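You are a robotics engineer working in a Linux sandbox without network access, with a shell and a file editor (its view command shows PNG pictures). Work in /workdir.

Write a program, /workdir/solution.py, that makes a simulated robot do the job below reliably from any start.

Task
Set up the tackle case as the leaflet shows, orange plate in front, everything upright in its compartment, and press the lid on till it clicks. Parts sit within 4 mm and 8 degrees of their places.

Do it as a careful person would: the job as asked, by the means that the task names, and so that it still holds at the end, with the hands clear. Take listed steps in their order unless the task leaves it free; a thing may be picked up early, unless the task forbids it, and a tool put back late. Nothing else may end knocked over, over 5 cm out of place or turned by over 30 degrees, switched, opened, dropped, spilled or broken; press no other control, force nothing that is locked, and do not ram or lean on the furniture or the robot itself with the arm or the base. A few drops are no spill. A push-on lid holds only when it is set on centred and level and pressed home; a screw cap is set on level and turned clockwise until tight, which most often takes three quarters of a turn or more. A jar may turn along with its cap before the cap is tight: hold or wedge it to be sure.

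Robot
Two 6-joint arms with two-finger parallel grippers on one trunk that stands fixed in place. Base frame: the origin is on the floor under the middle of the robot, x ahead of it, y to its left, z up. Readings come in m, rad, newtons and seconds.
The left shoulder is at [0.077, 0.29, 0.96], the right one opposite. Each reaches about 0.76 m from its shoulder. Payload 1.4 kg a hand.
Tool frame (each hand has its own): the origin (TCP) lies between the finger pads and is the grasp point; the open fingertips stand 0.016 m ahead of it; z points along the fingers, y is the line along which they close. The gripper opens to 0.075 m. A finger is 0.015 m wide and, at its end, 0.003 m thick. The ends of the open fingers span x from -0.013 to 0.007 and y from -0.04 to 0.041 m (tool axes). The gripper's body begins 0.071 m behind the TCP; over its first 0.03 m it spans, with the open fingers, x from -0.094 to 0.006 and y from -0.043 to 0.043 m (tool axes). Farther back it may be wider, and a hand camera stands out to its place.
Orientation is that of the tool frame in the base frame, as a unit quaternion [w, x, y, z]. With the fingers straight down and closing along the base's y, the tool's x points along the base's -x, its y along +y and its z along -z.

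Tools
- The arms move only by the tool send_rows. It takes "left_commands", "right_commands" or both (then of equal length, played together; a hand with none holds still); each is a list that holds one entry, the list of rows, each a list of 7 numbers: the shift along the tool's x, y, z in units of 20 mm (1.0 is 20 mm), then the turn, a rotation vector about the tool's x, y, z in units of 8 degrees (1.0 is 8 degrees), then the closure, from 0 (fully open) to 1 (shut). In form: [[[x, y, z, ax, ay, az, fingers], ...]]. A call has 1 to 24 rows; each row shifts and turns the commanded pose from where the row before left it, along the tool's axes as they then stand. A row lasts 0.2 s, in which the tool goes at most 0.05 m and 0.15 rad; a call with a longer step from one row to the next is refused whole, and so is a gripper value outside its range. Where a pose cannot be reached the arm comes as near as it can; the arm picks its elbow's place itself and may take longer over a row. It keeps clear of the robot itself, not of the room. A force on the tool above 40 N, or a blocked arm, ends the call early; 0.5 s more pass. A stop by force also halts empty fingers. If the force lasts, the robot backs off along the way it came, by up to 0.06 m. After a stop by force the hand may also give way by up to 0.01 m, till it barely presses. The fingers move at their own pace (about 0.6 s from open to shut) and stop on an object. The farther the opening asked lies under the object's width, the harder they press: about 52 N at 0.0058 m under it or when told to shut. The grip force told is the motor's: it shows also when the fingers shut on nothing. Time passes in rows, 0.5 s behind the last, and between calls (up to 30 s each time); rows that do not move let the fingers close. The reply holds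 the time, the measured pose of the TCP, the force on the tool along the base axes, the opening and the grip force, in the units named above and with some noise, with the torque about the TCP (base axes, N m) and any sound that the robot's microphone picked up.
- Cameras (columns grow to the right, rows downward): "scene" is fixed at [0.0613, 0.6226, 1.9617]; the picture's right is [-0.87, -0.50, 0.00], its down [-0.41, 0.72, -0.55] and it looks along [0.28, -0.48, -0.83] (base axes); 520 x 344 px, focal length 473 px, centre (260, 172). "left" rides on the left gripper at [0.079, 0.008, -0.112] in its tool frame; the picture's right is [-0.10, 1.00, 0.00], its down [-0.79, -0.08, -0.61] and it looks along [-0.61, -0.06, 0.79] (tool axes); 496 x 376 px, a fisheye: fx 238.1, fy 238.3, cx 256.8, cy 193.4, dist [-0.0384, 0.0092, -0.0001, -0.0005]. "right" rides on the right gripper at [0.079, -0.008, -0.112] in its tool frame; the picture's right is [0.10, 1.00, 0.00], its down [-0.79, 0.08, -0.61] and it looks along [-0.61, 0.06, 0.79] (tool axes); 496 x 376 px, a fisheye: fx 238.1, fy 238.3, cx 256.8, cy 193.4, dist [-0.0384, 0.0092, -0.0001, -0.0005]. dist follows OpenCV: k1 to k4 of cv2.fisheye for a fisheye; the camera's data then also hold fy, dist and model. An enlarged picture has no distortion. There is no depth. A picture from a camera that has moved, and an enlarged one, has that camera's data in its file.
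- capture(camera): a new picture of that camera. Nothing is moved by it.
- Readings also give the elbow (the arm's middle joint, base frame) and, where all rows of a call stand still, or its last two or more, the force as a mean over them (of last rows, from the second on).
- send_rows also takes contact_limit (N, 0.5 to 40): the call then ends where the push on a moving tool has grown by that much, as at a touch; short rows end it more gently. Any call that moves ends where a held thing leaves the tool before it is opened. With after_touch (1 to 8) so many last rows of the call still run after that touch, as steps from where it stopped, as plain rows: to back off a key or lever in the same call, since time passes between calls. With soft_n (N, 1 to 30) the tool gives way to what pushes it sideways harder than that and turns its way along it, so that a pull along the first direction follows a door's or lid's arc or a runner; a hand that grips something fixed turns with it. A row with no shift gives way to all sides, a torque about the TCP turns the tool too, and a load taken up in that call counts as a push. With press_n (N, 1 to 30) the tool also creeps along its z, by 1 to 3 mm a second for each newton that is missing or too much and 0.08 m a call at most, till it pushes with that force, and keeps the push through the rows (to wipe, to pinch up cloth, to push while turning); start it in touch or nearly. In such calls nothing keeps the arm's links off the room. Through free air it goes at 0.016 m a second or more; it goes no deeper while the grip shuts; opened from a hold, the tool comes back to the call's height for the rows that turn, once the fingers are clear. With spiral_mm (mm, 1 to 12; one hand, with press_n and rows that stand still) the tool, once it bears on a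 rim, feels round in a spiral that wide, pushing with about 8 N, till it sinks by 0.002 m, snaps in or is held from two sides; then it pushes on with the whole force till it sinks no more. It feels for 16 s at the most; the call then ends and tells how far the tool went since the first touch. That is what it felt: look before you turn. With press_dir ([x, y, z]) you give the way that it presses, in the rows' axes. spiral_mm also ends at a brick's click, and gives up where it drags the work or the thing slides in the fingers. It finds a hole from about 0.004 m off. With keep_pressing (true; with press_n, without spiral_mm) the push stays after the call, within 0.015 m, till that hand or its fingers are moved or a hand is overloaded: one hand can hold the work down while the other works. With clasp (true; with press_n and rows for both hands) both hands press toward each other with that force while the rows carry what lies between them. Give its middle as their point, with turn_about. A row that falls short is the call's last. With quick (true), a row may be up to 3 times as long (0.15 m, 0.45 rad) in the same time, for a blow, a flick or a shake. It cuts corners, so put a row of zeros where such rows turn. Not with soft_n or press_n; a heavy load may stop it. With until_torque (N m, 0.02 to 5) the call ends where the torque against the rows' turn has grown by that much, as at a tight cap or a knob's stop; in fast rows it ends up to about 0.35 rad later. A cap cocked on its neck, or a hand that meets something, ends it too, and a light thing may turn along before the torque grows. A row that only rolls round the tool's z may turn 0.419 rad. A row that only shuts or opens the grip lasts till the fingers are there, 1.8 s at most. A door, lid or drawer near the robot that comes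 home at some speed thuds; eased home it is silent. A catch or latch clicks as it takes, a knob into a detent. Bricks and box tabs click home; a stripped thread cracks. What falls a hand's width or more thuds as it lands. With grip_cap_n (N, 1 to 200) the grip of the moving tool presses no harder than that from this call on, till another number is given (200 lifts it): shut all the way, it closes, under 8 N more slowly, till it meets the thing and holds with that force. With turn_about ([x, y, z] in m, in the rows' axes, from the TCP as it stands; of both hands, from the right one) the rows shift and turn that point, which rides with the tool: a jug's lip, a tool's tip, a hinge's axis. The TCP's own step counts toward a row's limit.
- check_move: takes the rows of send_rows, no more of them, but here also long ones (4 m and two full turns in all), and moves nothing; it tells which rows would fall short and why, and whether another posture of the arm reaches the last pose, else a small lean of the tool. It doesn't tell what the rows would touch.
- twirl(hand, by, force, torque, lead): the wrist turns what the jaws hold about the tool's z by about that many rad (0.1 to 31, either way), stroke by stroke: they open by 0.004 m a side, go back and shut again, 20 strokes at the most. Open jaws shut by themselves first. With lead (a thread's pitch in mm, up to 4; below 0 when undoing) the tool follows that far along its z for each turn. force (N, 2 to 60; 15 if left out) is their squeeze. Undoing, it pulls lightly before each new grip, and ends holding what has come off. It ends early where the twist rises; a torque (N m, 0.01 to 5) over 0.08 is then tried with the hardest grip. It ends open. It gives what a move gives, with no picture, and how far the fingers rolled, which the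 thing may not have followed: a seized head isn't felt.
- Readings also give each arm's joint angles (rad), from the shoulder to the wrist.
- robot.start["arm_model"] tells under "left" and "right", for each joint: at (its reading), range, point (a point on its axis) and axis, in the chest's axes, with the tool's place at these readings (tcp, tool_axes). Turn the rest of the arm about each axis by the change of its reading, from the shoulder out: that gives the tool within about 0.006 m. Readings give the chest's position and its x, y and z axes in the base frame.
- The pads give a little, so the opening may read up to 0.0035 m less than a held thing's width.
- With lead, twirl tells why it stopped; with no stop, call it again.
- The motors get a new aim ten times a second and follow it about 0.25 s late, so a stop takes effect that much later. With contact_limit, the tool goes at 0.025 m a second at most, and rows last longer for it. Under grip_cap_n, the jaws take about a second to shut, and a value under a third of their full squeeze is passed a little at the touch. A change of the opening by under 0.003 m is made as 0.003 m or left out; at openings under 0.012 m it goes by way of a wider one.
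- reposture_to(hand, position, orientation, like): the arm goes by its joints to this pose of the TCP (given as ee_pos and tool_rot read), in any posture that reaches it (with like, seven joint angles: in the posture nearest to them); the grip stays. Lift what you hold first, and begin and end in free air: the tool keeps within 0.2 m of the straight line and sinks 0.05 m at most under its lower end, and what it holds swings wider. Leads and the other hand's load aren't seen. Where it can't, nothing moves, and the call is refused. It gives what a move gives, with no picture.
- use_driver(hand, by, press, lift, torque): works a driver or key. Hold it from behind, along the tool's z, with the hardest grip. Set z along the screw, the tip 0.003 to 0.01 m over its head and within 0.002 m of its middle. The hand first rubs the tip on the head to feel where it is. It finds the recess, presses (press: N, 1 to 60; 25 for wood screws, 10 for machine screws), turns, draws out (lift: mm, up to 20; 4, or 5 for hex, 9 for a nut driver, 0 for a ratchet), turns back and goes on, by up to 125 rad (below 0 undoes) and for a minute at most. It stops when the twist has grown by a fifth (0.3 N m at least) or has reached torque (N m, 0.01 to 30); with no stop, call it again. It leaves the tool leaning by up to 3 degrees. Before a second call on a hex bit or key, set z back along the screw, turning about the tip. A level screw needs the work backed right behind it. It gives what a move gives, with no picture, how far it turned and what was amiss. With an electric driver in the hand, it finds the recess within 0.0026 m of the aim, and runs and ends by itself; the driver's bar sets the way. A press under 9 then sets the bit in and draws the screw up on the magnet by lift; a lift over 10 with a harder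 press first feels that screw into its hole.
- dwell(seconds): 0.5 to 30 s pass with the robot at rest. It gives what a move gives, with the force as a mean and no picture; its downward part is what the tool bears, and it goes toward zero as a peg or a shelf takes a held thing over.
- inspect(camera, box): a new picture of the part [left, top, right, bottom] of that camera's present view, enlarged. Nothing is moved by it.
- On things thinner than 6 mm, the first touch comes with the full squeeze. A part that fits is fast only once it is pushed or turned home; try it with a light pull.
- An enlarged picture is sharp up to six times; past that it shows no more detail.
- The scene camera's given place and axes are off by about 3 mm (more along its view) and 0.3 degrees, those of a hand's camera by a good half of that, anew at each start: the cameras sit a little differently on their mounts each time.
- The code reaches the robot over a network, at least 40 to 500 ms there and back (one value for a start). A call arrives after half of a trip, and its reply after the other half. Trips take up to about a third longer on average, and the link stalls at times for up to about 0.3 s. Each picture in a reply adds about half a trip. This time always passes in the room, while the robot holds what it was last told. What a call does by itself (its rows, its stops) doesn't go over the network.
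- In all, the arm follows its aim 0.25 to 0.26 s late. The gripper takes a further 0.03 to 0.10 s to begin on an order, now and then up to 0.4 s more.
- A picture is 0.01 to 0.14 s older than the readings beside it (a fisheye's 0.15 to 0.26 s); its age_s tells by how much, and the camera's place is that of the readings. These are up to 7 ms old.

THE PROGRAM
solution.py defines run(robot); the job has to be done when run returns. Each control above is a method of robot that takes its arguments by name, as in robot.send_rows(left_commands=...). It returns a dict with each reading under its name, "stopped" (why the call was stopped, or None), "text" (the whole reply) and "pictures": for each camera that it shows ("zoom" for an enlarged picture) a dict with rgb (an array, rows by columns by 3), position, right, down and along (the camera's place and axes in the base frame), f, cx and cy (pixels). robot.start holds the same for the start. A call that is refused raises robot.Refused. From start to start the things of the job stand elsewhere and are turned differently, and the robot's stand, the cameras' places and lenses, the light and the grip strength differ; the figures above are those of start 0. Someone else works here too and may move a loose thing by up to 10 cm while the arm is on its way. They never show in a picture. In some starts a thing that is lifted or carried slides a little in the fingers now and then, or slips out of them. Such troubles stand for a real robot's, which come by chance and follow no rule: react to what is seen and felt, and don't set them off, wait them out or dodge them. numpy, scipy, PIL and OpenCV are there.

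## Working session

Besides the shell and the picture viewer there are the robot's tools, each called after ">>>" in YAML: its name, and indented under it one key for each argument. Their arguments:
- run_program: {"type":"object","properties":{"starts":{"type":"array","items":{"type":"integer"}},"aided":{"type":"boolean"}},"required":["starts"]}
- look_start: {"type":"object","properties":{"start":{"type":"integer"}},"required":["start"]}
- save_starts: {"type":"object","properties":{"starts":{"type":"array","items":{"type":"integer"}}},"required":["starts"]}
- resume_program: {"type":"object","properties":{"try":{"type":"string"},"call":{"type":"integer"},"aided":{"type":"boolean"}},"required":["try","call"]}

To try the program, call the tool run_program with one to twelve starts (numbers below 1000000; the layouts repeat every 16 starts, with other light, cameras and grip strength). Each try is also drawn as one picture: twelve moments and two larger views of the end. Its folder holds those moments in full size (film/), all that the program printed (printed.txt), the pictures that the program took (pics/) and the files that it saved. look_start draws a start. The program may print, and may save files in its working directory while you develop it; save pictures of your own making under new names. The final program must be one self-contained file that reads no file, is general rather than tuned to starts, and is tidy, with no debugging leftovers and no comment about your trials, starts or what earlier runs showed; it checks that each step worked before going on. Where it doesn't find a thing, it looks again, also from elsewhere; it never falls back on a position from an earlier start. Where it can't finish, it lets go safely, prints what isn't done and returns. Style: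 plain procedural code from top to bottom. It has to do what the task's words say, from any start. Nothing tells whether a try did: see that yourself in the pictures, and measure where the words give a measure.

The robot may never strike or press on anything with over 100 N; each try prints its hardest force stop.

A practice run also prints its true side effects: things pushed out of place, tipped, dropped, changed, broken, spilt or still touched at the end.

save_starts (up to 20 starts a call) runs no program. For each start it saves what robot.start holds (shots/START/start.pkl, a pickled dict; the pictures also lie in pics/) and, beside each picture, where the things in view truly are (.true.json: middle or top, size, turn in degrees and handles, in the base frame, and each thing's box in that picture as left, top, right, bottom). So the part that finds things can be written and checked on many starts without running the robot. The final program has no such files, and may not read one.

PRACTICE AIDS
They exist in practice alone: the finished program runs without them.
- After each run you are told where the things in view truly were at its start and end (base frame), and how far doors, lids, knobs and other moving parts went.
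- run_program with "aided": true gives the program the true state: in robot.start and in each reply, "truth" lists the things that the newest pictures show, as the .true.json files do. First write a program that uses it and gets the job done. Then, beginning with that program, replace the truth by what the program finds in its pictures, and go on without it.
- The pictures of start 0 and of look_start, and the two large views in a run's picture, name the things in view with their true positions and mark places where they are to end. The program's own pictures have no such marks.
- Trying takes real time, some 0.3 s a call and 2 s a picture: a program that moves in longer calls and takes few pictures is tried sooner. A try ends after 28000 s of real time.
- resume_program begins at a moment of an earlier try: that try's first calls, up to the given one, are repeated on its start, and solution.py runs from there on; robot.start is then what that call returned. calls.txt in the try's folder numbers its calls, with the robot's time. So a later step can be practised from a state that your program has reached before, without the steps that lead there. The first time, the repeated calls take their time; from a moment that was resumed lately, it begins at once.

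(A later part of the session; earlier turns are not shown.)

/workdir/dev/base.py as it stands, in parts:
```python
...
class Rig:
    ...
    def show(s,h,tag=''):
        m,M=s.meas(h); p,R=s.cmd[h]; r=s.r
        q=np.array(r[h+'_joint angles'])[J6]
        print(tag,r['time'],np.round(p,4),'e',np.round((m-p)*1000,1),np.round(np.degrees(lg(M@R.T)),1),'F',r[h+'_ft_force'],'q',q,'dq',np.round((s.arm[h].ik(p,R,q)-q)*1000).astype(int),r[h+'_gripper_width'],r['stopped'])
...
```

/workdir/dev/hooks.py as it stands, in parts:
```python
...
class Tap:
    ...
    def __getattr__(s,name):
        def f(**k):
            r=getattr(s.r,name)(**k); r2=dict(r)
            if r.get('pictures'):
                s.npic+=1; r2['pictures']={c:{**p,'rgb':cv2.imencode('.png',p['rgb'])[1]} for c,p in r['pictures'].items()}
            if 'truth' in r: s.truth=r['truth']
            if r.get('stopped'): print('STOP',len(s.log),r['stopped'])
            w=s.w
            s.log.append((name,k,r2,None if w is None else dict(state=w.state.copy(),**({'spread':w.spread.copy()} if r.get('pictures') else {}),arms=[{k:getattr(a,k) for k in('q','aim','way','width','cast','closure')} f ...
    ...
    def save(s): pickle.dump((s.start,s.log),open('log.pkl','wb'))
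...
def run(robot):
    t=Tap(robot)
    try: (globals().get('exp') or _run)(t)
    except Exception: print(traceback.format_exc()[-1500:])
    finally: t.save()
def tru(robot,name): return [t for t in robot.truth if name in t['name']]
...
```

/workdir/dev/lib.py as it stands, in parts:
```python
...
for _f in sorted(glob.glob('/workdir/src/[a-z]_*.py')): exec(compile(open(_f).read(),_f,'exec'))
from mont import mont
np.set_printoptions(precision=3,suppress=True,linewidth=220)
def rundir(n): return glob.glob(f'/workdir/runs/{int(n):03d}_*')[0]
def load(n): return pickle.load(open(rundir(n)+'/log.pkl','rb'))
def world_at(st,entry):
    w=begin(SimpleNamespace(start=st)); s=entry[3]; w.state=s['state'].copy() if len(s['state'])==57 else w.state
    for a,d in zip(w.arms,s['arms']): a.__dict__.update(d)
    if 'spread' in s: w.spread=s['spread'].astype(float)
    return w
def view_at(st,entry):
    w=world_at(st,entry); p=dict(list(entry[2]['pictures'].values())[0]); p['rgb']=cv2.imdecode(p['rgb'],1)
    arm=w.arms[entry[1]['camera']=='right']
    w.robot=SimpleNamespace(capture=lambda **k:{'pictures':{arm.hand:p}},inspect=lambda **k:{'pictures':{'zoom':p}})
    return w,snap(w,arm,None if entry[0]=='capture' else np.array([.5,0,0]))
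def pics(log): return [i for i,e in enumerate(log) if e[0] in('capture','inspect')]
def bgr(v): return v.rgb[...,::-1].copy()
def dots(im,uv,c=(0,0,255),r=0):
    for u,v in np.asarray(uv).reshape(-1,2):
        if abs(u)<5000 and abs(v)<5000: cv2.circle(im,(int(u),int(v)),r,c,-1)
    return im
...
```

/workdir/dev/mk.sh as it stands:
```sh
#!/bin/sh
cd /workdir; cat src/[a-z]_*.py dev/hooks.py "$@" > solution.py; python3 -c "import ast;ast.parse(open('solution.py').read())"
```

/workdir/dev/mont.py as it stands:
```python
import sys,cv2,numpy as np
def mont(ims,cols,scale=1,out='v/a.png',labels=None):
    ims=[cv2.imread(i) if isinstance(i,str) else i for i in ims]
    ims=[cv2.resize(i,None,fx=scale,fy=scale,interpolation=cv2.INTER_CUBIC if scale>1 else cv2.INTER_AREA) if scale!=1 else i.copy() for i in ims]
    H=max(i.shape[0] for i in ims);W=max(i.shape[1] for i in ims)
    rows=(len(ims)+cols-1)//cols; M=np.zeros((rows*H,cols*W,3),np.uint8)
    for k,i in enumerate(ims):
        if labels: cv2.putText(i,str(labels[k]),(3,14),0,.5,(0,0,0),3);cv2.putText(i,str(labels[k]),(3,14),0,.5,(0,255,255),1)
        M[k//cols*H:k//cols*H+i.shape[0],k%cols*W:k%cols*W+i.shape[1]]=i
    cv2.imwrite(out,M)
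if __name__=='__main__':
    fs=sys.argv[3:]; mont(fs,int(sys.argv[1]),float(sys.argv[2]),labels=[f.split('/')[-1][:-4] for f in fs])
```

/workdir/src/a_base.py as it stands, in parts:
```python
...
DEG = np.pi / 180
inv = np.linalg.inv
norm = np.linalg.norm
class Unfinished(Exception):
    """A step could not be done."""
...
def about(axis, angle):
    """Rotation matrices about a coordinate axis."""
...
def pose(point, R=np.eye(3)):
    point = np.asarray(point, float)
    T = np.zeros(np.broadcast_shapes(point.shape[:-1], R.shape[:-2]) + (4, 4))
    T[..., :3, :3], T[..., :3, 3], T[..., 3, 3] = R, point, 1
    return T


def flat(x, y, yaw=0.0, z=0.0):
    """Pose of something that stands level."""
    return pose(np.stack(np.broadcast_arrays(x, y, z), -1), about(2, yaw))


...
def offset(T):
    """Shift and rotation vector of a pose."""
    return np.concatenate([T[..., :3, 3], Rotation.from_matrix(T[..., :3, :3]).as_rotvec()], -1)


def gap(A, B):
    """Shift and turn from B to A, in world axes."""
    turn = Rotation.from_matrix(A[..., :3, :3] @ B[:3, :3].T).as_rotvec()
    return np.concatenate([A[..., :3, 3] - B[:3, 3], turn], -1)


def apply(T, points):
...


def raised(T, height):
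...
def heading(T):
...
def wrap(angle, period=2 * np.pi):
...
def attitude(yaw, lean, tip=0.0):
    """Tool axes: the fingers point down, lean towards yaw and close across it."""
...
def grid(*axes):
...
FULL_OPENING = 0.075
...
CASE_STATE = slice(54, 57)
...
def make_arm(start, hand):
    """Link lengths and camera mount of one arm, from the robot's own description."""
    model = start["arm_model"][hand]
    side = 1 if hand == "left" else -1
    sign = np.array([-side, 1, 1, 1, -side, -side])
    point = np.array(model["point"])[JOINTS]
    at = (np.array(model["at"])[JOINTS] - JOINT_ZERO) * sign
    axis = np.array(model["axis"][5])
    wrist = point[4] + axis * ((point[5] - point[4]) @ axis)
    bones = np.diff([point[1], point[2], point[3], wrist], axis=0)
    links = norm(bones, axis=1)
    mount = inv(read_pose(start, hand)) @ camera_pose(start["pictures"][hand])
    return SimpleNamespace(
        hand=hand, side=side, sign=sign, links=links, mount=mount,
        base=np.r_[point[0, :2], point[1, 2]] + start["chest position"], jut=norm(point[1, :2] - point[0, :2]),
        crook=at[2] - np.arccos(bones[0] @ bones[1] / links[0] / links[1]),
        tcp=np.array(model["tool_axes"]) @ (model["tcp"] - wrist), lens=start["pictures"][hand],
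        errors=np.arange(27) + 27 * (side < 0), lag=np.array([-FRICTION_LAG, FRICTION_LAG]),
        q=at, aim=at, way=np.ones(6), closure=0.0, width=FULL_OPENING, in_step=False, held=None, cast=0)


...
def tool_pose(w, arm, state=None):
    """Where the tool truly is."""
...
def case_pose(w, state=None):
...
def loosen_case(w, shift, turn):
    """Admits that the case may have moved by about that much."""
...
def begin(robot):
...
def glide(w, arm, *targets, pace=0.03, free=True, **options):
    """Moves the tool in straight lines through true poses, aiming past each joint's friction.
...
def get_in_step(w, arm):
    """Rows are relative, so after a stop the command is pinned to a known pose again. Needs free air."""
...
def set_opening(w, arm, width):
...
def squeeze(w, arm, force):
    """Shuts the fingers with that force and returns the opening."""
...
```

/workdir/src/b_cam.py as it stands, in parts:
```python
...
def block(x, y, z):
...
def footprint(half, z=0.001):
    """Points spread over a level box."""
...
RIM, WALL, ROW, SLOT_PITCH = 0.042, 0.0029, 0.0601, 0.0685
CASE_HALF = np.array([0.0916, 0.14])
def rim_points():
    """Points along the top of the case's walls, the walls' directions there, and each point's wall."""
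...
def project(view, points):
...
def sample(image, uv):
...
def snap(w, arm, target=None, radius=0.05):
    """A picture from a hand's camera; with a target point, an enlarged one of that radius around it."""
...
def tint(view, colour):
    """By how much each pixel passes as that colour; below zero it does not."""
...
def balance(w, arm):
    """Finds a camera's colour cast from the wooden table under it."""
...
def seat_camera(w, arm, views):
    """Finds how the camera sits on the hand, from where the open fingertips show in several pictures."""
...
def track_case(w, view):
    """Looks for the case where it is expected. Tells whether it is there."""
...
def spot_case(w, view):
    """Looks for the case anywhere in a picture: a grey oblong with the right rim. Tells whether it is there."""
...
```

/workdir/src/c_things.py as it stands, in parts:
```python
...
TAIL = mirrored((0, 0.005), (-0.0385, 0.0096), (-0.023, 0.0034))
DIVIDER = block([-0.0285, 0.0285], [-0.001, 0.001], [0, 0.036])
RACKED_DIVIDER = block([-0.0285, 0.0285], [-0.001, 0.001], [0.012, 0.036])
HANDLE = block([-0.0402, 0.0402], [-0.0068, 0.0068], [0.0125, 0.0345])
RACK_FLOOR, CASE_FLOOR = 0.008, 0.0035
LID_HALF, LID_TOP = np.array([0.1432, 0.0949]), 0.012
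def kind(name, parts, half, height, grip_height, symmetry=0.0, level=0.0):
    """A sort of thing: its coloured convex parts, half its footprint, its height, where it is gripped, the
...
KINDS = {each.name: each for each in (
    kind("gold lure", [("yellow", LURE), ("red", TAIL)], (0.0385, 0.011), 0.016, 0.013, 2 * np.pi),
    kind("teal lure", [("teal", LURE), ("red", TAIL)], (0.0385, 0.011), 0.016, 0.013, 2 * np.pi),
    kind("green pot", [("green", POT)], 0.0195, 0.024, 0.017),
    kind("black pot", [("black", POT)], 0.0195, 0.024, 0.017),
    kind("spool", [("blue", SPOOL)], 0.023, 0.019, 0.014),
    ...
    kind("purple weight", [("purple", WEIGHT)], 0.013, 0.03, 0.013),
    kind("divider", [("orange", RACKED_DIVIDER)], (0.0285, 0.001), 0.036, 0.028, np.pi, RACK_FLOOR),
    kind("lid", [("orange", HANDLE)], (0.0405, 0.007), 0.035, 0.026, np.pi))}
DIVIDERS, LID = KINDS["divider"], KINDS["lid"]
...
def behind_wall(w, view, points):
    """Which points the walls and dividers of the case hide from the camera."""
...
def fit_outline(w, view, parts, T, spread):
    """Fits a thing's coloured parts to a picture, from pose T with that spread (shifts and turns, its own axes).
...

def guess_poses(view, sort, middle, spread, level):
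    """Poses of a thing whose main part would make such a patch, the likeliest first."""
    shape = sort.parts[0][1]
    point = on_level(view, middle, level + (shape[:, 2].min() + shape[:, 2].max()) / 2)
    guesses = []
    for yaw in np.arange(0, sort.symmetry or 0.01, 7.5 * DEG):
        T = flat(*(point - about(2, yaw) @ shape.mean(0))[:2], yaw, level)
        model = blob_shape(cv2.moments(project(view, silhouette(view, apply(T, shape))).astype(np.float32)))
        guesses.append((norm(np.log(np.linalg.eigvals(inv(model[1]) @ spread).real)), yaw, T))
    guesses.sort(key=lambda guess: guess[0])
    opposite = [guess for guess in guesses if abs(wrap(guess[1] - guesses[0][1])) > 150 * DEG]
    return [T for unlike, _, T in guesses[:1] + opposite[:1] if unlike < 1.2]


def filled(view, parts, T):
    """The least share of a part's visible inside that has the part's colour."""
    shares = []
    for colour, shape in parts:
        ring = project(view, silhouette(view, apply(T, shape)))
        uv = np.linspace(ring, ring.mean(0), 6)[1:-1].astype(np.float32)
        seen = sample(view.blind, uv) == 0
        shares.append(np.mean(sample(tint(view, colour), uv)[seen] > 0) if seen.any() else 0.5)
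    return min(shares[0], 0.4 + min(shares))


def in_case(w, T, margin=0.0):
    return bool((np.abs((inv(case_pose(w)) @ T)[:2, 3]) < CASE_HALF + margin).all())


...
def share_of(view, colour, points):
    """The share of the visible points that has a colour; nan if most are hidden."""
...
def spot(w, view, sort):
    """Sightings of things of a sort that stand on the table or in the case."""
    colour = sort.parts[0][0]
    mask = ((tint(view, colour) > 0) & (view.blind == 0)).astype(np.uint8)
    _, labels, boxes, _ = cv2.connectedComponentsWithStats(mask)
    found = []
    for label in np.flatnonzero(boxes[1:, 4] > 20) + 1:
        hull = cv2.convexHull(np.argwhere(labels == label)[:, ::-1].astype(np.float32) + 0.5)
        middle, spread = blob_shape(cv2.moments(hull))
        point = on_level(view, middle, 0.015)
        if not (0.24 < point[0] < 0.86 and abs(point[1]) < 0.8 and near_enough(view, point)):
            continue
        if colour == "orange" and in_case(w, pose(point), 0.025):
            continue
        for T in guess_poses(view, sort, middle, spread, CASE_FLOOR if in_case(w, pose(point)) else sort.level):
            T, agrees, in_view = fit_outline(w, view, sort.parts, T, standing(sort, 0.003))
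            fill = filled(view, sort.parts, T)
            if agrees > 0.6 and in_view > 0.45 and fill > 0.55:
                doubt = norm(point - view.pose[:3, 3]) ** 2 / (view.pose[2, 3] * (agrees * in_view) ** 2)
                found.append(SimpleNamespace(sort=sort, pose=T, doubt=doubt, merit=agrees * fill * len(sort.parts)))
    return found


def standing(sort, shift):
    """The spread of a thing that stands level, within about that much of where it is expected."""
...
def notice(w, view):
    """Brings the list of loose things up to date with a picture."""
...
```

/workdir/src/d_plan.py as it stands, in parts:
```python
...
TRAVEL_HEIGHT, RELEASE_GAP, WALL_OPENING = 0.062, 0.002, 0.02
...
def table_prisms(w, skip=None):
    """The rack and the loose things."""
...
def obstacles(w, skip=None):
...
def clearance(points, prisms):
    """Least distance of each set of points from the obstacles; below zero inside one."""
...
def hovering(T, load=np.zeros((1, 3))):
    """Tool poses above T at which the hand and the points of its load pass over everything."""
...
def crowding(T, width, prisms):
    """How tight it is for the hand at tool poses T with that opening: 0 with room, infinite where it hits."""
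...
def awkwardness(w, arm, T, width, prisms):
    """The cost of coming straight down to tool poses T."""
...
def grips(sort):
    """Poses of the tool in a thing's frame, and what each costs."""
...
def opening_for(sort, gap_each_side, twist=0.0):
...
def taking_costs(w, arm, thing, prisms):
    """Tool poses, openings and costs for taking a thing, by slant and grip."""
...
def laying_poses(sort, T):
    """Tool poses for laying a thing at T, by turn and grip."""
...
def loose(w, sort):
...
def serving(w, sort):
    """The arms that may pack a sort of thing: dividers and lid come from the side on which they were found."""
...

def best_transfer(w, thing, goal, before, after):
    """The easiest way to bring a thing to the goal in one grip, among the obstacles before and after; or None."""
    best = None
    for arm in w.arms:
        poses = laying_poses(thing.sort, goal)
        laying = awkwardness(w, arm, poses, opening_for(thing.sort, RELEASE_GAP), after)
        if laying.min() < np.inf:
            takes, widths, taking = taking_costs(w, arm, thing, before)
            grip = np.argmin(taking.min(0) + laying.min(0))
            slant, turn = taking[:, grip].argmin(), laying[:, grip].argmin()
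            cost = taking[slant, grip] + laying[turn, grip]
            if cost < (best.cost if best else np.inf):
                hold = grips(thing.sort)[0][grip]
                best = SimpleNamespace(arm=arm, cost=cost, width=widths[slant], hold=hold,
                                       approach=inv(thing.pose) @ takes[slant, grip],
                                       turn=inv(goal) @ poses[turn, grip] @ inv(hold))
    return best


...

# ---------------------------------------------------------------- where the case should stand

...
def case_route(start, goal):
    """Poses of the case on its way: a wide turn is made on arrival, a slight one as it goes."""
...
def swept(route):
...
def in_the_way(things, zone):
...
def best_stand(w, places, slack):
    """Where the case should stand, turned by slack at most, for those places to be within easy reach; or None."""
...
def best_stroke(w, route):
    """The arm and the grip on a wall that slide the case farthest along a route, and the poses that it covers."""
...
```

```bash
cd /workdir && python3 - <<'EOF'
s=open('src/d_plan.py').read()
a=s.index("def best_transfer"); b=s.index("# ---------------------------------------------------------------- where the case")
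s=s[:a]+'''def transfers(w, thing, goals):
    """For each goal that a thing can be brought to in one grip, the easiest way to do so."""
    prisms, holds = obstacles(w, thing), grips(thing.sort)[0]
    takings = [(arm, *taking_costs(w, arm, thing, prisms)) for arm in w.arms]
    for goal in goals:
        poses, plans = laying_poses(thing.sort, goal), []
        for arm, takes, widths, taking in takings:
            some, laying = taking.min(0) < np.inf, np.full(poses.shape[:2], np.inf)
            if some.any():
                laying[:, some] = awkwardness(w, arm, poses[:, some], opening_for(thing.sort, RELEASE_GAP), prisms)
            grip = np.argmin(taking.min(0) + laying.min(0))
            slant, turn = taking[:, grip].argmin(), laying[:, grip].argmin()
            plans.append(SimpleNamespace(
                thing=thing, goal=goal, arm=arm, cost=taking[slant, grip] + laying[turn, grip],
                approach=inv(thing.pose) @ takes[slant, grip], width=widths[slant], hold=holds[grip],
                turn=inv(goal) @ poses[turn, grip] @ inv(holds[grip]), laying=laying[turn, grip]))
        if min(plan.cost for plan in plans) < np.inf:
            yield min(plans, key=lambda plan: plan.cost)


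def free_spots(w, thing, zone):
    """Poses on the table at which a thing would stand clear of the others and of a zone, the handiest first."""
    half, yaws = thing.sort.half, np.arange(0, thing.sort.symmetry or 0.01, 60 * DEG)
    spots = flat(*grid(np.arange(w.edge + half[0] + 0.02, 0.58, 0.03), np.arange(-0.5, 0.51, 0.03), yaws).T)
    room = clearance(apply(spots, footprint(half)), table_prisms(w, thing) + swept([case_pose(w)]) + zone)
    way = norm(spots[:, :2, 3] - thing.pose[:2, 3], axis=1) + 2 * np.abs(spots[:, 0, 3] - 0.4) - 4 * room
    return spots[[k for k in np.argsort(way) if room[k] > 0.025]]


'''+s[b:]
open('src/d_plan.py','w').write(s)
s=open('src/a_base.py').read()
s=s.replace("held=None, cast=0)","held=None, cast=0, post=None)")
open('src/a_base.py','w').write(s)
EOF
cat > src/e_work.py <<'EOF'
# ---------------------------------------------------------------- getting about

PARKING = (0.30, 0.42, 0.24, 10, 12)
CASE_LOOKOUTS = [(0.46, 0.08, 0.25, -25, 17), (0.40, 0.16, 0.26, -40, 20), (0.50, 0.22, 0.26, -10, 22)]
TABLE_LOOKOUTS = [(0.46, 0.08, 0.25, -25, 17), (0.34, 0.10, 0.22, -28, 12), (0.50, 0.34, 0.25, 0, 20), PARKING]
MORE_LOOKOUTS = [(0.58, 0.12, 0.18, -15, 38), (0.60, 0.38, 0.18, 5, 38), (0.46, 0.55, 0.20, 25, 20),
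                 (0.42, 0.28, 0.16, 25, 8), (0.40, 0.00, 0.16, -40, 10), (0.28, 0.24, 0.16, -10, 0)]


def lookout(arm, x, y, z, yaw, lean):
    """A pose of the left tool, mirrored for the right one; angles in degrees."""
    return pose([x, y * arm.side, z], attitude(yaw * arm.side * DEG, lean * DEG))


def other(w, arm):
    return w.arms[arm is w.arms[0]]


def above(arm, T):
    """The pose over T at which this hand and what it holds pass over everything."""
    if not arm.held:
        return hovering(T)
    return hovering(T, apply(arm.held.pose, footprint(LID_HALF if arm.held.sort is LID else arm.held.sort.half)))


def rise(w, arm):
    for _ in range(3):
        T = tool_pose(w, arm)
        if above(arm, T)[2, 3] - T[2, 3] < 0.01 or glide(w, arm, above(arm, T), pace=0.015, free=False):
            break
    get_in_step(w, arm)


def travel(w, arm, *targets):
    """Goes up, then over to the targets."""
    for pace in (0.03, 0.02, 0.01):
        rise(w, arm)
        if glide(w, arm, *targets, pace=pace):
            return
    raise Unfinished(f"the {arm.hand} arm is blocked")


def settle(w, arm, T, tolerance):
    """Goes a short way through free air, again if the joints' friction leaves the tool too far off."""
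    for _ in range(4):
        if not glide(w, arm, T, pace=0.012) or norm(gap(tool_pose(w, arm), T)[:2]) < tolerance:
            break


def step_back(w, arm):
    """Sends an arm to its post, out of the other one's way."""
    post = lookout(arm, *PARKING) if arm.post is None else arm.post
    if norm(gap(tool_pose(w, arm), post)[:3]) > 0.025:
        travel(w, arm, post)


def visit(w, arm, T):
    step_back(w, other(w, arm))
    travel(w, arm, T)


# ---------------------------------------------------------------- looking

PLATE = grid([-CASE_HALF[0] - 0.002], np.linspace(-0.028, 0.028, 8), np.linspace(0.014, 0.026, 4))


def find_case(w, arm):
    """Looks for the case from where the hand is, then from lookouts. Returns a picture of it."""
    for place in [None] + CASE_LOOKOUTS:
        if place:
            visit(w, arm, lookout(arm, *place))
        view = snap(w, arm)
        if (w.spread[CASE_STATE, CASE_STATE][0, 0] < 0.05 ** 2 and track_case(w, view)) or spot_case(w, view):
            return view
    raise Unfinished("the case was not found")


def calibrate(w, arm):
    """Learns the errors of an arm and its camera by looking at the case from several sides."""
    visit(w, arm, lookout(arm, *CASE_LOOKOUTS[0]))
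    set_opening(w, arm, FULL_OPENING)
    balance(w, arm)
    views = [find_case(w, arm)]
    for back, aside, height, yaw, lean in ((0.06, 0.05, 0.17, -50, 22), (0.08, 0, 0.16, 15, 25), (0, 0.04, 0.2, -20, 40)):
        x, y = w.state[CASE_STATE][:2]
        x, y = min(x - back, 0.48 if lean < 30 else 0.56), max(y * arm.side + aside, 0)
        travel(w, arm, lookout(arm, x, y, height, yaw, lean))
        views.append(find_case(w, arm))
    seat_camera(w, arm, views)


def plate_in_front(w, arm):
    """Whether the side of the case that faces the robot bears the orange plate."""
    x, y, yaw = w.state[CASE_STATE]
    shares = []
    for aside in (0.03, -0.03):
        visit(w, arm, pose([min(x - 0.14, 0.45), y + aside, 0.16], attitude(-0.3 * arm.side, 15 * DEG)))
        view = find_case(w, arm)
        shares.append(share_of(view, "orange", apply(case_pose(w) @ flat(0, 0, wrap(yaw, np.pi) - yaw), PLATE)))
    return np.mean(shares) > 0.35


def look(w, arm):
    """Keeps the case and the loose things up to date from where the hand is."""
    view = snap(w, arm)
    track_case(w, view)
    notice(w, view)


def missing(w):
    """The sorts of which fewer loose ones are known than places wait for."""
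    waiting = [each.sort for each in w.places if not each.filled]
    return [sort for sort in waiting if sum(each is sort for each in waiting) > len(loose(w, sort))]


def survey(w, lookouts, enough=lambda: False):
    """Looks over the table with both hands in turn, until it has seen enough."""
    for arm in sorted(w.arms, key=lambda arm: arm.side * tool_pose(w, arm)[1, 3]):
        for place in lookouts:
            if not enough():
                visit(w, arm, lookout(arm, *place))
                look(w, arm)


def find(w, sort):
    """The loose things of a sort; searches for them if none is known."""
    for lookouts in (TABLE_LOOKOUTS, MORE_LOOKOUTS):
        survey(w, lookouts, lambda: loose(w, sort))
    if not loose(w, sort):
        raise Unfinished(f"no {sort.name} was found")
    return loose(w, sort)


def measure(w, arm, parts, T, spread):
    """The pose of a thing near T, from an enlarged picture; None if it is not there."""
    points = apply(T, np.vstack([shape for _, shape in parts]))
    view = snap(w, arm, points.mean(0), norm(points - points.mean(0), axis=1).max() + 0.012)
    T, agrees, in_view = fit_outline(w, view, parts, T, spread)
    note("measure", round(agrees, 2), round(in_view, 2), round(filled(view, parts, T), 2))
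    return T if agrees > 0.45 and in_view > 0.25 and filled(view, parts, T) > 0.55 else None


def forget(w, thing):
    w.things = [each for each in w.things if each is not thing]


def still_there(w, arm, thing):
    """Measures a thing from close by; forgets it if it is gone."""
    T = measure(w, arm, thing.sort.parts, thing.pose, standing(thing.sort, 0.004))
    if T is None:
        forget(w, thing)
        return False
    thing.pose, thing.doubt = flat(*T[:2, 3], heading(T), T[2, 3]), 0.2
    return True


# ---------------------------------------------------------------- taking and laying

def gripped(arm, sort):
    """Whether the fingers stand as far apart as that sort of thing is wide."""
    return max(2 * sort.half[1] - 0.006, 0.0007) < arm.width < 2 * sort.half[1] + 0.004


def check_grip(w, arm):
    """Measures how the held thing sits in the fingers. Tells whether it is still there and upright."""
    held = arm.held
    if not gripped(arm, held.sort):
        return False
    if held.sort is not DIVIDERS:
        spread = [0.003, 0.003, 0.0015, 0, 0, 0.08 * (held.sort.symmetry > 0)]
        T = measure(w, arm, held.sort.parts, tool_pose(w, arm) @ held.pose, spread)
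        if T is None:
            return False
        note("grip", offset(inv(tool_pose(w, arm) @ held.pose) @ T) * 1000)
        held.pose = inv(tool_pose(w, arm)) @ T
    return True


def let_go(w, arm, width):
    arm.held = None
    set_opening(w, arm, width)
    rise(w, arm)


def take(w, plan):
    """Picks a thing up, unless a closer look shows it elsewhere than planned. Tells whether it is held."""
    arm, thing, planned = plan.arm, plan.thing, plan.thing.pose
    visit(w, arm, hovering(planned @ plan.approach))
    set_opening(w, arm, plan.width)
    look(w, arm)
    for height in (thing.sort.height - thing.sort.grip_height + 0.016, 0):
        if not still_there(w, arm, thing) or np.any(np.abs(gap(thing.pose, planned)) > np.repeat([0.007, 0.12], 3)):
            return False
        settle(w, arm, raised(thing.pose @ plan.approach, height), 0.002)
    sunk = inv(thing.pose @ plan.approach) @ tool_pose(w, arm)
    note("sunk", offset(sunk) * 1000)
    if norm(sunk[:3, 3]) > 0.005:
        return False
    squeeze(w, arm, 20 if thing.sort not in (DIVIDERS, LID) else 50)
    note("width", arm.width)
    if not gripped(arm, thing.sort):
        let_go(w, arm, plan.width)
        return False
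    forget(w, thing)
    shift = (inv(thing.pose @ plan.approach) @ tool_pose(w, arm))[:3, 3] * [1, 0, 1]
    arm.held = SimpleNamespace(sort=thing.sort, pose=inv(plan.hold @ pose(shift)))
    rise(w, arm)
    return True


def lay(w, plan, goal):
    """Sets the held thing down at the pose that goal() gives. Tells whether it was still held there."""
    arm, sort = plan.arm, plan.thing.sort

    def tool(height):
        return raised(goal() @ plan.turn @ inv(arm.held.pose), height)

    travel(w, arm, above(arm, tool(0)))
    if in_case(w, goal()):
        find_case(w, arm)
        travel(w, arm, above(arm, tool(0)))
    held = check_grip(w, arm)
    if gripped(arm, sort):
        settle(w, arm, tool(0.012), 0.002)
        held = check_grip(w, arm) and held
        settle(w, arm, tool(0.004), 0.001)
        glide(w, arm, tool(-0.001), pace=0.006, free=False)
        note("laid", offset(inv(goal() @ plan.turn) @ tool_pose(w, arm) @ arm.held.pose) * 1000)
    widths = [opening_for(sort, spare) for spare in (0.006, 0.004, 0.003)]
    roomy = [width for width in widths if crowding(tool_pose(w, arm), width, obstacles(w)) < np.inf]
    let_go(w, arm, max(roomy + [opening_for(sort, RELEASE_GAP)]))
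    return held


def set_aside(w, thing, zone, onward=None):
    """Tries once to move a thing to a free spot outside a zone, from which it can go on to the onward pose."""
    plans = []
    for plan in transfers(w, thing, free_spots(w, thing, zone)[:120]):
        plan.cost = plan.laying
        if onward is not None:
            stood, thing.pose = thing.pose, plan.goal
            plan.cost += min([then.cost - 4 for then in transfers(w, thing, [onward])] + [99])
            thing.pose = stood
        plans.append(plan)
        if plan.cost < 0.3 * len(plans):
            break
    if not plans:
        return look_closer(w, thing)
    plan = min(plans, key=lambda plan: plan.cost)
    note("aside", thing.sort.name, plan.arm.hand, thing.pose[:2, 3], plan.goal[:2, 3], len(plans), plan.cost)
    if take(w, plan):
        lay(w, plan, lambda: plan.goal)
        look(w, plan.arm)


def look_closer(w, thing):
    """Looks again at a thing for which no grip was found."""
    arm = w.arms[int(thing.pose[1, 3] < 0)]
    out = thing.pose[:2, 3] - arm.base[:2]
    reach = np.clip(norm(out) - 0.03, 0.25, 0.6)
    T = pose([*(arm.base[:2] + out / norm(out) * reach), 0.11],
             attitude(np.arctan2(out[1], out[0]), np.interp(reach, [0.4, 0.6], [10, 38]) * DEG))
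    visit(w, arm, T)
    forget(w, thing)
    look(w, arm)


# ---------------------------------------------------------------- the case

def slide_case(w, stroke):
    """Grips a wall of the case and slides it along the stroke's route."""
    arm, start = stroke.arm, stroke.route[0]
    visit(w, arm, hovering(start @ stroke.hold))
    set_opening(w, arm, WALL_OPENING)
    find_case(w, arm)
    if norm(gap(case_pose(w), start)[:2]) > 0.012:
        return
    travel(w, arm, hovering(case_pose(w) @ stroke.hold))
    settle(w, arm, case_pose(w) @ stroke.hold, 0.003)
    if 0.001 < squeeze(w, arm, 50) < 0.006:
        hold = inv(case_pose(w)) @ tool_pose(w, arm)
        glide(w, arm, *(stroke.route[1:] @ hold), pace=0.015, free=False)
        moved = tool_pose(w, arm) @ inv(hold)
        w.state[CASE_STATE] = *moved[:2, 3], heading(moved)
    loosen_case(w, 0.005, 0.05)
    let_go(w, arm, WALL_OPENING)
    find_case(w, arm)


def stand_case(w, places, slack):
    """Slides the case, clearing its way first, until those places are within reach. Tells whether they are."""
    goal = best_stand(w, places, slack)
    if goal is None:
        return False
    note("stand", w.state[CASE_STATE], goal[:2, 3], heading(goal))
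    for _ in range(40):
        if np.all(np.abs(gap(case_pose(w), goal)) < np.repeat([0.007, 3 * DEG], 3)):
            return True
        route = case_route(case_pose(w), goal)
        parts = [thing for thing in w.things if thing.sort not in (DIVIDERS, LID) and not in_case(w, thing.pose)]
        blocking = in_the_way(parts, swept(route))
        if blocking:
            set_aside(w, blocking[w.random.integers(len(blocking))], swept(route))
            continue
        stroke = best_stroke(w, route)
        if stroke.cost == np.inf:
            break
        note("stroke", stroke.arm.hand, stroke.hold[:2, 3], len(stroke.route), len(route))
        slide_case(w, stroke)
        note("case", w.state[CASE_STATE])
    raise Unfinished("the case could not be brought within reach")


def set_up_case(w):
    """Finds the case and everything else, and stands the case within reach with its plate in front."""
    for arm in w.arms:
        calibrate(w, arm)
    if not plate_in_front(w, w.arms[int(w.state[CASE_STATE][1] < 0)]):
        w.state[CASE_STATE][2] += np.pi
    survey(w, TABLE_LOOKOUTS)
    survey(w, MORE_LOOKOUTS, lambda: not missing(w))
    note("missing", [sort.name for sort in missing(w)], len(w.things), len(w.rack))
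    outline = apply(case_pose(w), footprint(CASE_HALF))[:, 0]
    w.edge = min([thing.pose[0, 3] - thing.sort.half[0] for thing in w.things] + [outline.min()]) - 0.025
    w.back = outline.max() + 0.02
    if not (stand_case(w, w.places, 10 * DEG) or stand_case(w, w.places[:6], 40 * DEG)):
        raise Unfinished("there is no room for the case within reach")


# ---------------------------------------------------------------- dividers

def watch_divider(w, arm):
    """Measures the held divider with the other hand's camera, which sees it from the side."""
    watcher = other(w, arm)
    track_case(w, snap(w, watcher))
    T = measure(w, watcher, [("orange", DIVIDER)], tool_pose(w, arm) @ arm.held.pose, [0.005, 0, 0.004, 0, 0.12, 0])
    if T is not None:
        note("watched", offset(inv(tool_pose(w, arm) @ arm.held.pose) @ T) * 1000)
        arm.held.pose = inv(tool_pose(w, arm)) @ T
    return T is not None


def slot_in(w, plan, target):
    """Leads the held divider into its slot: near corner first, then against that wall until the far one drops."""
    arm = plan.arm

    def tool(back, height, tilt):
        slot = case_pose(w) @ pose([target.pose[0, 3] + back, target.pose[1, 3], height], about(1, -tilt * DEG))
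        return slot @ plan.turn @ inv(arm.held.pose)

    def depth():
        return RIM - (tool_pose(w, arm) @ arm.held.pose)[2, 3]

    for back in (0.002, 0.0035, 0.0005, 0.002):
        travel(w, arm, above(arm, tool(back, RIM, 3)))
        find_case(w, arm)
        travel(w, arm, above(arm, tool(back, RIM, 3)))
        settle(w, arm, tool(back, RIM + 0.009, 3), 0.002)
        track_case(w, snap(w, arm))
        if not gripped(arm, DIVIDERS):
            break
        watch_divider(w, arm)
        settle(w, arm, tool(back, RIM + 0.005, 3), 0.0008)
        for step in ((back, RIM - 0.005, 3), (-0.003, RIM - 0.007, 2), (-0.002, RIM - 0.016, 0)):
            glide(w, arm, tool(*step), pace=0.005, free=False)
            note("slot", offset(inv(case_pose(w) @ target.pose) @ tool_pose(w, arm) @ arm.held.pose @ inv(plan.turn)) * 1000)
            if depth() > 0.008:
                break
        loosen_case(w, 0.001, 0.005)
        if depth() > 0.008:
            glide(w, arm, tool(0, CASE_FLOOR - 0.01, 0), pace=0.008, free=False)
            glide(w, arm, tool(0, CASE_FLOOR, 0), pace=0.008, free=False)
            note("depth", depth())
            break
    let_go(w, arm, opening_for(DIVIDERS, 0.007))


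# ---------------------------------------------------------------- packing

def in_place(w, arm, target):
    """Looks whether a place holds its part, from where the hand is."""
    find_case(w, arm)
    T = case_pose(w) @ target.pose
    if target.sort is DIVIDERS:
        T = measure(w, arm, [("orange", DIVIDER)], T, [0, 0.002, 0.002, 0, 0, 0.02])
    else:
        T = measure(w, arm, target.sort.parts, T, standing(target.sort, 0.003))
    if T is None:
        return False
    miss = offset(inv(case_pose(w) @ target.pose) @ T)
    note("in place", target.sort.name, miss * 1000)
    return norm(miss[:2]) < 0.0028 and abs(miss[2]) < 0.003 and abs(miss[5]) < 5 * DEG


def pack(w, target):
    """Brings a part to its place, by way of a nearer spot if one grip will not do."""
    for _ in range(14):
        goal = case_pose(w) @ target.pose
        things = find(w, target.sort)
        things = [thing for thing in things if in_case(w, thing.pose)] or things
        plans = [plan for thing in things for plan in transfers(w, thing, [goal]) if plan.cost < 16]
        if not plans:
            set_aside(w, things[0], [], goal)
            continue
        plan = min(plans, key=lambda plan: plan.cost)
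        note("pack", target.sort.name, plan.arm.hand, plan.thing.pose[:2, 3], round(plan.cost, 1))
        if take(w, plan):
            if target.sort is DIVIDERS:
                slot_in(w, plan, target)
            else:
                lay(w, plan, lambda: case_pose(w) @ target.pose)
            target.filled = in_place(w, plan.arm, target)
            if target.filled:
                return
            look(w, plan.arm)
    raise Unfinished(f"the {target.sort.name} could not be put in its place")


def run(robot):
    w = begin(robot)
    try:
        set_up_case(w)
        watcher = other(w, serving(w, DIVIDERS)[0])
        watcher.post = case_pose(w) @ pose([-0.02, 0.24 * watcher.side, 0.12], attitude(-watcher.side * np.pi / 2, 20 * DEG))
        for target in w.places[:6]:
            pack(w, target)
        watcher.post = None
        if not stand_case(w, w.places[6:], 10 * DEG):
            raise Unfinished("there is no room for the case within reach")
        for target in w.places[6:16]:
            pack(w, target)
    except Unfinished as reason:
        print("Not done:", reason)
    for arm in w.arms:
        step_back(w, arm)
EOF
cat >> dev/hooks.py <<'EOF'
NOTES=[]; TAP=[None]
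def note(*a):
    NOTES.append(f"{len(TAP[0].log) if TAP[0] else 0} "+' '.join(np.array2string(x,precision=3 if np.abs(x).max()<1.0 else 1,suppress_small=True) if isinstance(x,np.ndarray) else f'{x:.4g}' if isinstance(x,float) else str(x) for x in a))
EOF
python3 - <<'EOF'
s=open('/workdir/dev/hooks.py').read()
s=s.replace("    t=Tap(robot)\n","    t=TAP[0]=Tap(robot)\n").replace("    finally: t.save()","    finally: t.save(); open('notes.txt','w').write('\\n'.join(NOTES))")
s=s.replace("print('STOP',len(s.log),r['stopped'])","note('STOP',r['stopped'])")
s=s.replace("            w=s.w\n","            w=s.w\n            if w is not None and r.get('pictures'): r2['world']=pickle.dumps(dict(things=[(t.sort.name,t.pose) for t in w.things],filled=[p.filled for p in w.places],held=[a.held and (a.held.sort.name,a.held.pose) for a in w.arms]))\n")
open('/workdir/dev/hooks.py','w').write(s)
s=open('/workdir/dev/lib.py').read()
s=s.replace("from mont import mont","from mont import mont\ndef note(*a): pass")
s=s.replace("    if 'spread' in s: w.spread=s['spread'].astype(float)\n","""    if 'spread' in s: w.spread=s['spread'].astype(float)
    if 'world' in entry[2]:
        d=pickle.loads(entry[2]['world']); w.things=[SimpleNamespace(sort=KINDS[n],pose=T,doubt=1,merit=1) for n,T in d['things']]
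        for p,f in zip(w.places,d['filled']): p.filled=f
        for a,h in zip(w.arms,d['held']): a.held=h and SimpleNamespace(sort=KINDS[h[0]],pose=h[1])
""")
s=s.replace("def rundir(n): return glob.glob(f'/workdir/runs/{int(n):03d}_*')[0]\ndef load(n): return pickle.load(open(rundir(n)+'/log.pkl','rb'))","def rundir(n,s='*'): return glob.glob(f'/workdir/runs/{int(n):03d}_start{s}')[0]\ndef load(n,s='*'): return pickle.load(open(rundir(n,s)+'/log.pkl','rb'))")
open('/workdir/dev/lib.py','w').write(s)
EOF
dev/mk.sh
```

```text
(no output)
```

>>> run_program:
  starts: [0]
  aided: true

```text
start 0: the program ran to its end; ended at 909 s after 483 calls; force stops 0; side effects: none; picture: runs/017_start0/film.png
truly, at the start (base frame, m): tackle case middle [0.569, -0.122, 0.761], turned -84.0 degrees; divider middle [0.369, -0.329, 0.766], turned -89.0 degrees; divider middle [0.37, -0.365, 0.766], turned -89.0 degrees; divider middle [0.37, -0.401, 0.766], turned -89.0 degrees; divider middle [0.371, -0.437, 0.766], turned -89.0 degrees; divider middle [0.371, -0.473, 0.766], turned -89.0 degrees; divider middle [0.372, -0.509, 0.766], turned -89.0 degrees; gold jigging lure middle [0.381, 0.325, 0.748], turned 135.0 degrees; teal jigging lure middle [0.329, -0.002, 0.748], turned -88.0 degrees; green bait pot middle [0.472, 0.097, 0.752], turned 74.0 degrees; blue line spool middle [0.506, 0.224, 0.749], turned 178.0 degrees; blue line spool middle [0.414, -0.159, 0.749], turned -84.0 degrees; black bait pot middle [0.435, 0.166, 0.752], turned -60.0 degrees; red bobber middle [0.326, -0.161, 0.757], turned -110.0 degrees; yellow bobber middle [0.612, 0.193, 0.757], turned 51.0 degrees; pink depth weight middle [0.636, 0.101, 0.755], turned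 165.0 degrees
truly, at the end (base frame, m): tackle case middle [0.486, -0.163, 0.761], turned -89.0 degrees; divider middle [0.487, -0.12, 0.752], turned 78.0 degrees; divider middle [0.485, -0.132, 0.75], turned -104.0 degrees; divider middle [0.549, -0.162, 0.762], turned -89.0 degrees; divider middle [0.487, -0.094, 0.762], turned -89.0 degrees; gold jigging lure middle [0.381, 0.325, 0.748], turned 135.0 degrees; teal jigging lure middle [0.329, -0.002, 0.748], turned -88.0 degrees; green bait pot middle [0.472, 0.097, 0.752], turned 74.0 degrees; blue line spool middle [0.506, 0.224, 0.749], turned 178.0 degrees; blue line spool middle [0.396, 0.067, 0.749], turned -55.0 degrees; black bait pot middle [0.435, 0.166, 0.752], turned -60.0 degrees; red bobber middle [0.326, -0.161, 0.757], turned -110.0 degrees; yellow bobber middle [0.612, 0.193, 0.757], turned 51.0 degrees; pink depth weight middle [0.636, 0.101, 0.755], turned 165.0 degrees; purple depth weight middle [0.588, 0.344, 0.755], turned -2.0 degrees; case lid middle [0.64, -0.493, 0.758], turned 164.0 degrees
Not done: the divider could not be put in its place
```

```bash
cd /workdir; cut -c1-130 runs/017_start0/notes.txt | head -90; wc -l runs/017_start0/notes.txt
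```

```text
45 missing [] 17 6
45 stand [ 0.562 -0.123  0.1  ] [ 0.475 -0.16 ] 0
45 aside spool right [ 0.404 -0.164] [0.391 0.07 ] 1 8.37e-05
49 measure 0.95 1 0.83
51 measure 0.98 1 0.85
52 sunk [ 0.5  0.2  0.  -3.2  4.6 -2. ]
53 width 0.0448
56 measure 1 0.65 0.84
56 grip [ 0.6  0.3 -0.8 -0.4  1.2 -0.1]
58 measure 1 0.67 0.84
58 grip [ 0.2 -0.1 -0.2 -2.4  1.2  0. ]
60 laid [-1.   0.9  0.1 -2.8  4.8  3.7]
63 stroke right [-0.03  -0.035] 11 11
66 case [ 0.551 -0.212  0.088]
66 stroke right [-0.03   0.033] 11 11
77 case [ 0.48  -0.166  0.01 ]
77 pack divider right [ 0.352 -0.441] 0.1
83 measure 0.54 1 1
85 measure 0.64 1 0.88
86 sunk [-0.1  0.7  0.3 -1.5  2.7 -0.8]
87 width 0.0016
95 measure 0.83 0.31 1
95 watched [ 7.3 -0.   0.4 -0.  -2.8  0. ]
97 slot [  1.7  -0.1  33.8  -2.9 -54.6  -3.2]
98 slot [  1.6   0.9  31.9   1.1 -52.4  -2.8]
99 slot [  0.8   0.4  23.4  -4.1 -18.1  -2. ]
101 depth 0.03515
105 measure 0.64 0.64 0.62
105 in place divider [ 0.  -0.2  0.5  0.   0.   8.3]
105 pack divider right [ 0.362 -0.51 ] 0.1
109 measure 0.62 1 1
111 measure 0.54 1 0.79
112 sunk [ 0.5  0.1  0.5 -0.4  3.3  1.9]
113 width 0.0016
121 measure 0.6 0.78 1
121 watched [ 5.3 -0.   0.7 -0.  20.3 -0. ]
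123 slot [  1.   -0.3  33.6   1.7 -49.1  -1.2]
124 slot [ -0.2   0.7  32.6   4.4 -47.1  -3.1]
125 slot [ -0.3   0.1  24.3  -0.9 -12.6  -2.6]
127 depth 0.0371
131 measure 0.61 0.63 0.46
132 pack divider right [ 0.361 -0.473] 0.1
136 measure 0.81 1 1
138 measure 0.62 1 0.79
139 sunk [ 0.1  0.3 -0.5 -0.3  1.7 -0.5]
140 width 0.0016
148 measure 0.55 0.79 1
148 watched [ 4.5 -0.   0.8 -0.   1.4 -0. ]
150 slot [  2.    1.   37.7   4.8 -55.8  -0.7]
151 slot [  2.3   1.3  37.7   7.9 -57.7  -4.3]
152 slot [  2.3   1.6  35.8   6.2 -16.8   3.6]
160 measure 0.57 0.79 1
160 watched [ 0.405 -0.     0.238 -0.    -0.33  -0.   ]
162 slot [  3.9   0.   38.1  -0.3 -51.6  -0.3]
163 slot [  3.2   1.4  37.9   5.1 -55.8   0.4]
164 slot [  3.7   1.4  36.1   6.5 -23.1  -0.1]
172 measure 0.55 0.79 1
172 watched [ 0.3 -0.   0.  -0.  -4.3 -0. ]
174 slot [  0.5  -0.1  38.   -0.3 -56.2  -0.5]
175 slot [  0.3   0.1  37.5  -0.7 -50.4  -0.7]
176 slot [  2.8   1.5  36.    2.4 -19.1   3. ]
184 measure 0.54 0.81 1
184 watched [-1.2 -0.  -2.8 -0.   5.4  0. ]
187 slot [  2.7   0.5  35.5   0.9 -54.6   0.8]
188 slot [  2.    1.2  35.4   2.3 -52.8  -0.2]
189 slot [  2.5   0.9  33.5  -0.8 -24.2  -1.4]
193 measure 0.38 0.64 0.25
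194 pack divider right [ 0.358 -0.404] 0.1
198 measure 0.68 1 1
200 measure 0.62 1 0.79
201 sunk [ 1.1  0.1 -0.2  1.6  3.1 -1. ]
202 width 0.0016
210 measure 0.59 0.79 1
210 watched [ 5.8 -0.   0.3 -0.  16.2 -0. ]
212 slot [  4.1   1.2  38.5   1.4 -59.2   0.5]
213 slot [  4.1   2.   38.2   5.7 -59.3   0.9]
214 slot [  3.8   1.6  36.3   8.6 -24.3  -1.3]
222 measure 0.41 0.79 1
224 slot [  3.1  -0.4  37.9   0.3 -57.   -2.5]
225 slot [  3.    0.8  37.8   4.7 -59.   -2.1]
226 slot [  3.4   0.6  36.    6.9 -24.   -0.3]
235 measure 0.57 0.79 1
235 watched [  0.6  -0.    0.1  -0.  -12.7  -0. ]
237 slot [  1.2  -1.3  37.3  -0.1 -51.6  -3.1]
238 slot [  1.4  -0.9  37.3   1.1 -51.6  -2.2]
239 slot [  2.2  -0.2  35.5   3.2 -16.6  -0.5]
247 measure 0.55 0.79 1
247 watched [-0.086 -0.     0.154 -0.    -0.691 -0.   ]
249 slot [  1.3  -0.5  37.5   0.3 -47.7  -0.4]
250 slot [  1.1   0.4  37.1   1.7 -48.1  -0.3]
152 runs/017_start0/notes.txt
```

```bash
cd /workdir; cat > dev/show.py <<'EOF'
from lib import *
# show.py run start scale cols idx...   (idx = note number; shows last picture before it) with world overlay
n,s,scale,cols=sys.argv[1],sys.argv[2],float(sys.argv[3]),int(sys.argv[4]); st,log=load(n,s); P=pics(log); ims=[]; L=[]
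for a in sys.argv[5:]:
    i=max(p for p in P if p<int(a.rstrip('r'))); w,v=view_at(st,log[i]); im=bgr(v)
    if not a.endswith('r'):
        items=[(t.sort,t.pose) for t in w.things]+[(x.held.sort,tool_pose(w,x)@x.held.pose) for x in w.arms if x.held]
        for sort,T in items:
            for _,shape in sort.parts:
                if apply(inv(v.pose),apply(T,shape))[:,2].min()>.02: dots(im,outline(v,apply(T,shape))[1],(0,255,0))
        dots(im,project(v,apply(case_pose(w),rim_points()[0])),(0,0,255))
    ims.append(im); L.append(i+1)
mont(ims,cols,scale,labels=L)
EOF
python3 dev/show.py 17 0 0.8 4 94 95 121 105 131 52 56 58
```

```text
(no output)
```

View /workdir/v/a.png

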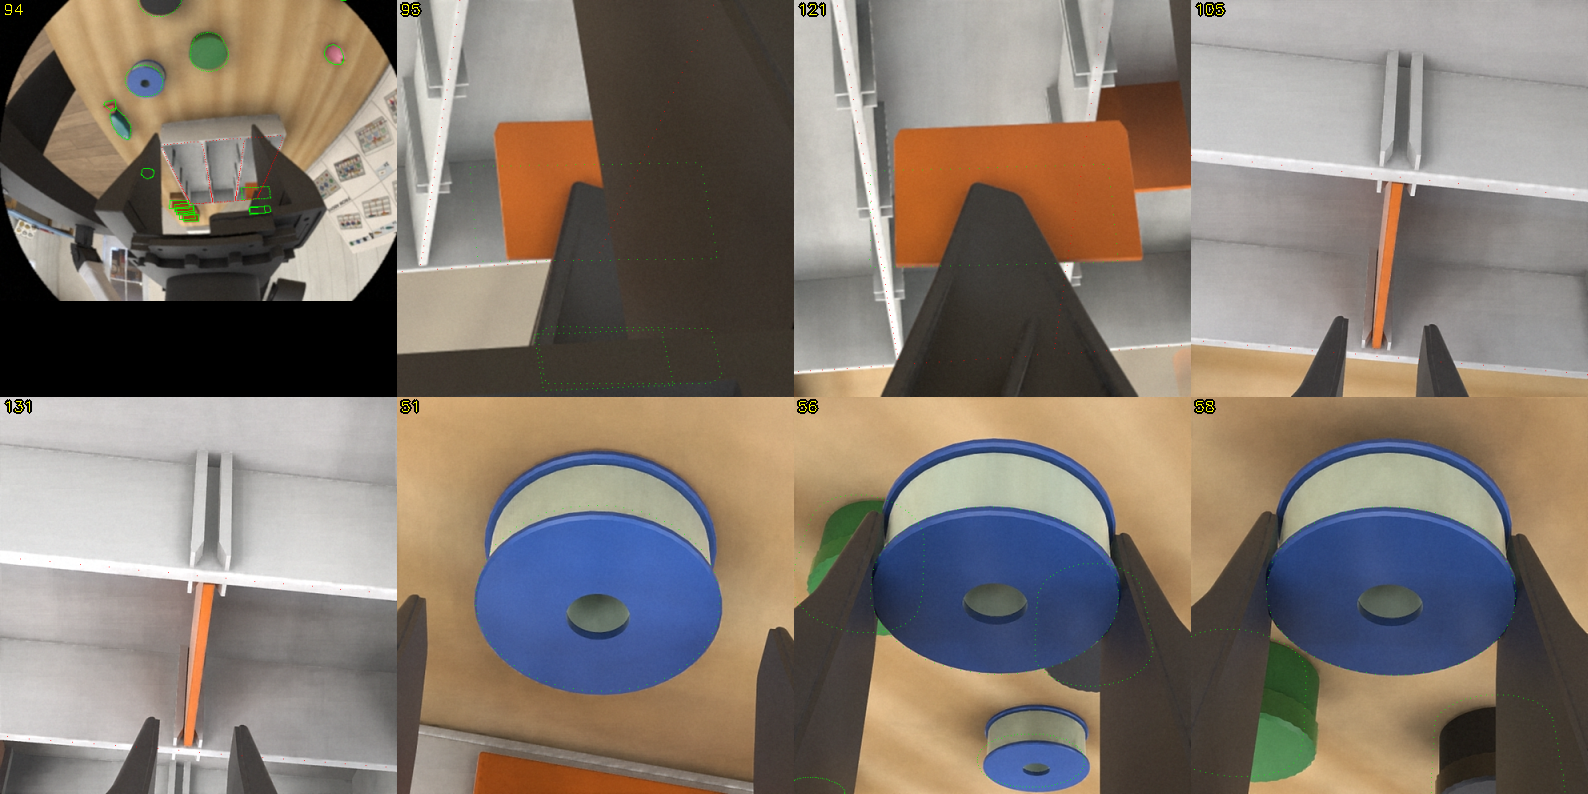

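```bash
cd /workdir && python3 - <<'EOF'
s=open('src/c_things.py').read()
s=s.replace('''DIVIDER = block([-0.0285, 0.0285], [-0.001, 0.001], [0, 0.036])
''','''DIVIDER = np.vstack([block([-0.027, 0.027], [-0.001, 0.001], [0]), block([-0.0285, 0.0285], [-0.001, 0.001], [0.003, 0.036])])
''')
s=s.replace('kind("divider", [("orange", RACKED_DIVIDER)]','kind("divider", [("orange", DIVIDER)]')
a=s.index("def filled(view"); b=s.index("def in_case")
s=s[:a]+'''def filled(w, view, parts, T):
    """The least share of a part's visible inside that has the part's colour."""
    shares = []
    for colour, shape in parts:
        ring = outline(view, apply(T, shape))[0]
        inside = np.linspace(ring, ring.mean(0), 6)[1:-1].reshape(-1, 3)
        uv = project(view, inside)[:, None]
        seen = (sample(view.blind, uv)[:, 0] == 0) & ~behind_wall(w, view, inside)
        shares.append(np.mean(sample(tint(view, colour), uv)[seen] > 0) if seen.any() else 0.5)
    return min(shares[0], 0.4 + min(shares))


'''+s[b:]
s=s.replace('''def guess_poses(view, sort, middle, spread, level):
    """Poses of a thing whose main part would make such a patch, the likeliest first."""
    shape = sort.parts[0][1]
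''','''def guess_poses(view, sort, shape, middle, spread, level):
    """Poses of a thing whose main part, of that shape, would make such a patch; the likeliest first."""
''')
s=s.replace('''    colour = sort.parts[0][0]
    mask''','''    parts = [("orange", RACKED_DIVIDER)] if sort is DIVIDERS else sort.parts
    colour, shape = parts[0]
    mask''')
s=s.replace("guess_poses(view, sort, middle,","guess_poses(view, sort, shape, middle,").replace("fit_outline(w, view, sort.parts, T, standing(sort, 0.003))","fit_outline(w, view, parts, T, standing(sort, 0.003))").replace("filled(view, sort.parts, T)","filled(w, view, parts, T)")
open('src/c_things.py','w').write(s)
s=open('src/e_work.py').read()
s=s.replace("filled(view, parts, T)","filled(w, view, parts, T)").replace('[("orange", DIVIDER)]','DIVIDERS.parts')
s=s.replace("pose([-0.02, 0.24 * watcher.side, 0.12], attitude(-watcher.side * np.pi / 2, 20 * DEG))","pose([0, 0.21 * watcher.side, 0.19], attitude(-watcher.side * np.pi / 2, 40 * DEG))")
open('src/e_work.py','w').write(s)
s=open('dev/hooks.py').read()
s=s.replace("            r=getattr(s.r,name)(**k); r2=dict(r)","            t0=time.time(); r=getattr(s.r,name)(**k); r2=dict(r); r2['wall']=(t0,time.time())")
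open('dev/hooks.py','w').write(s)
EOF
dev/mk.sh
```

```text
(no output)
```

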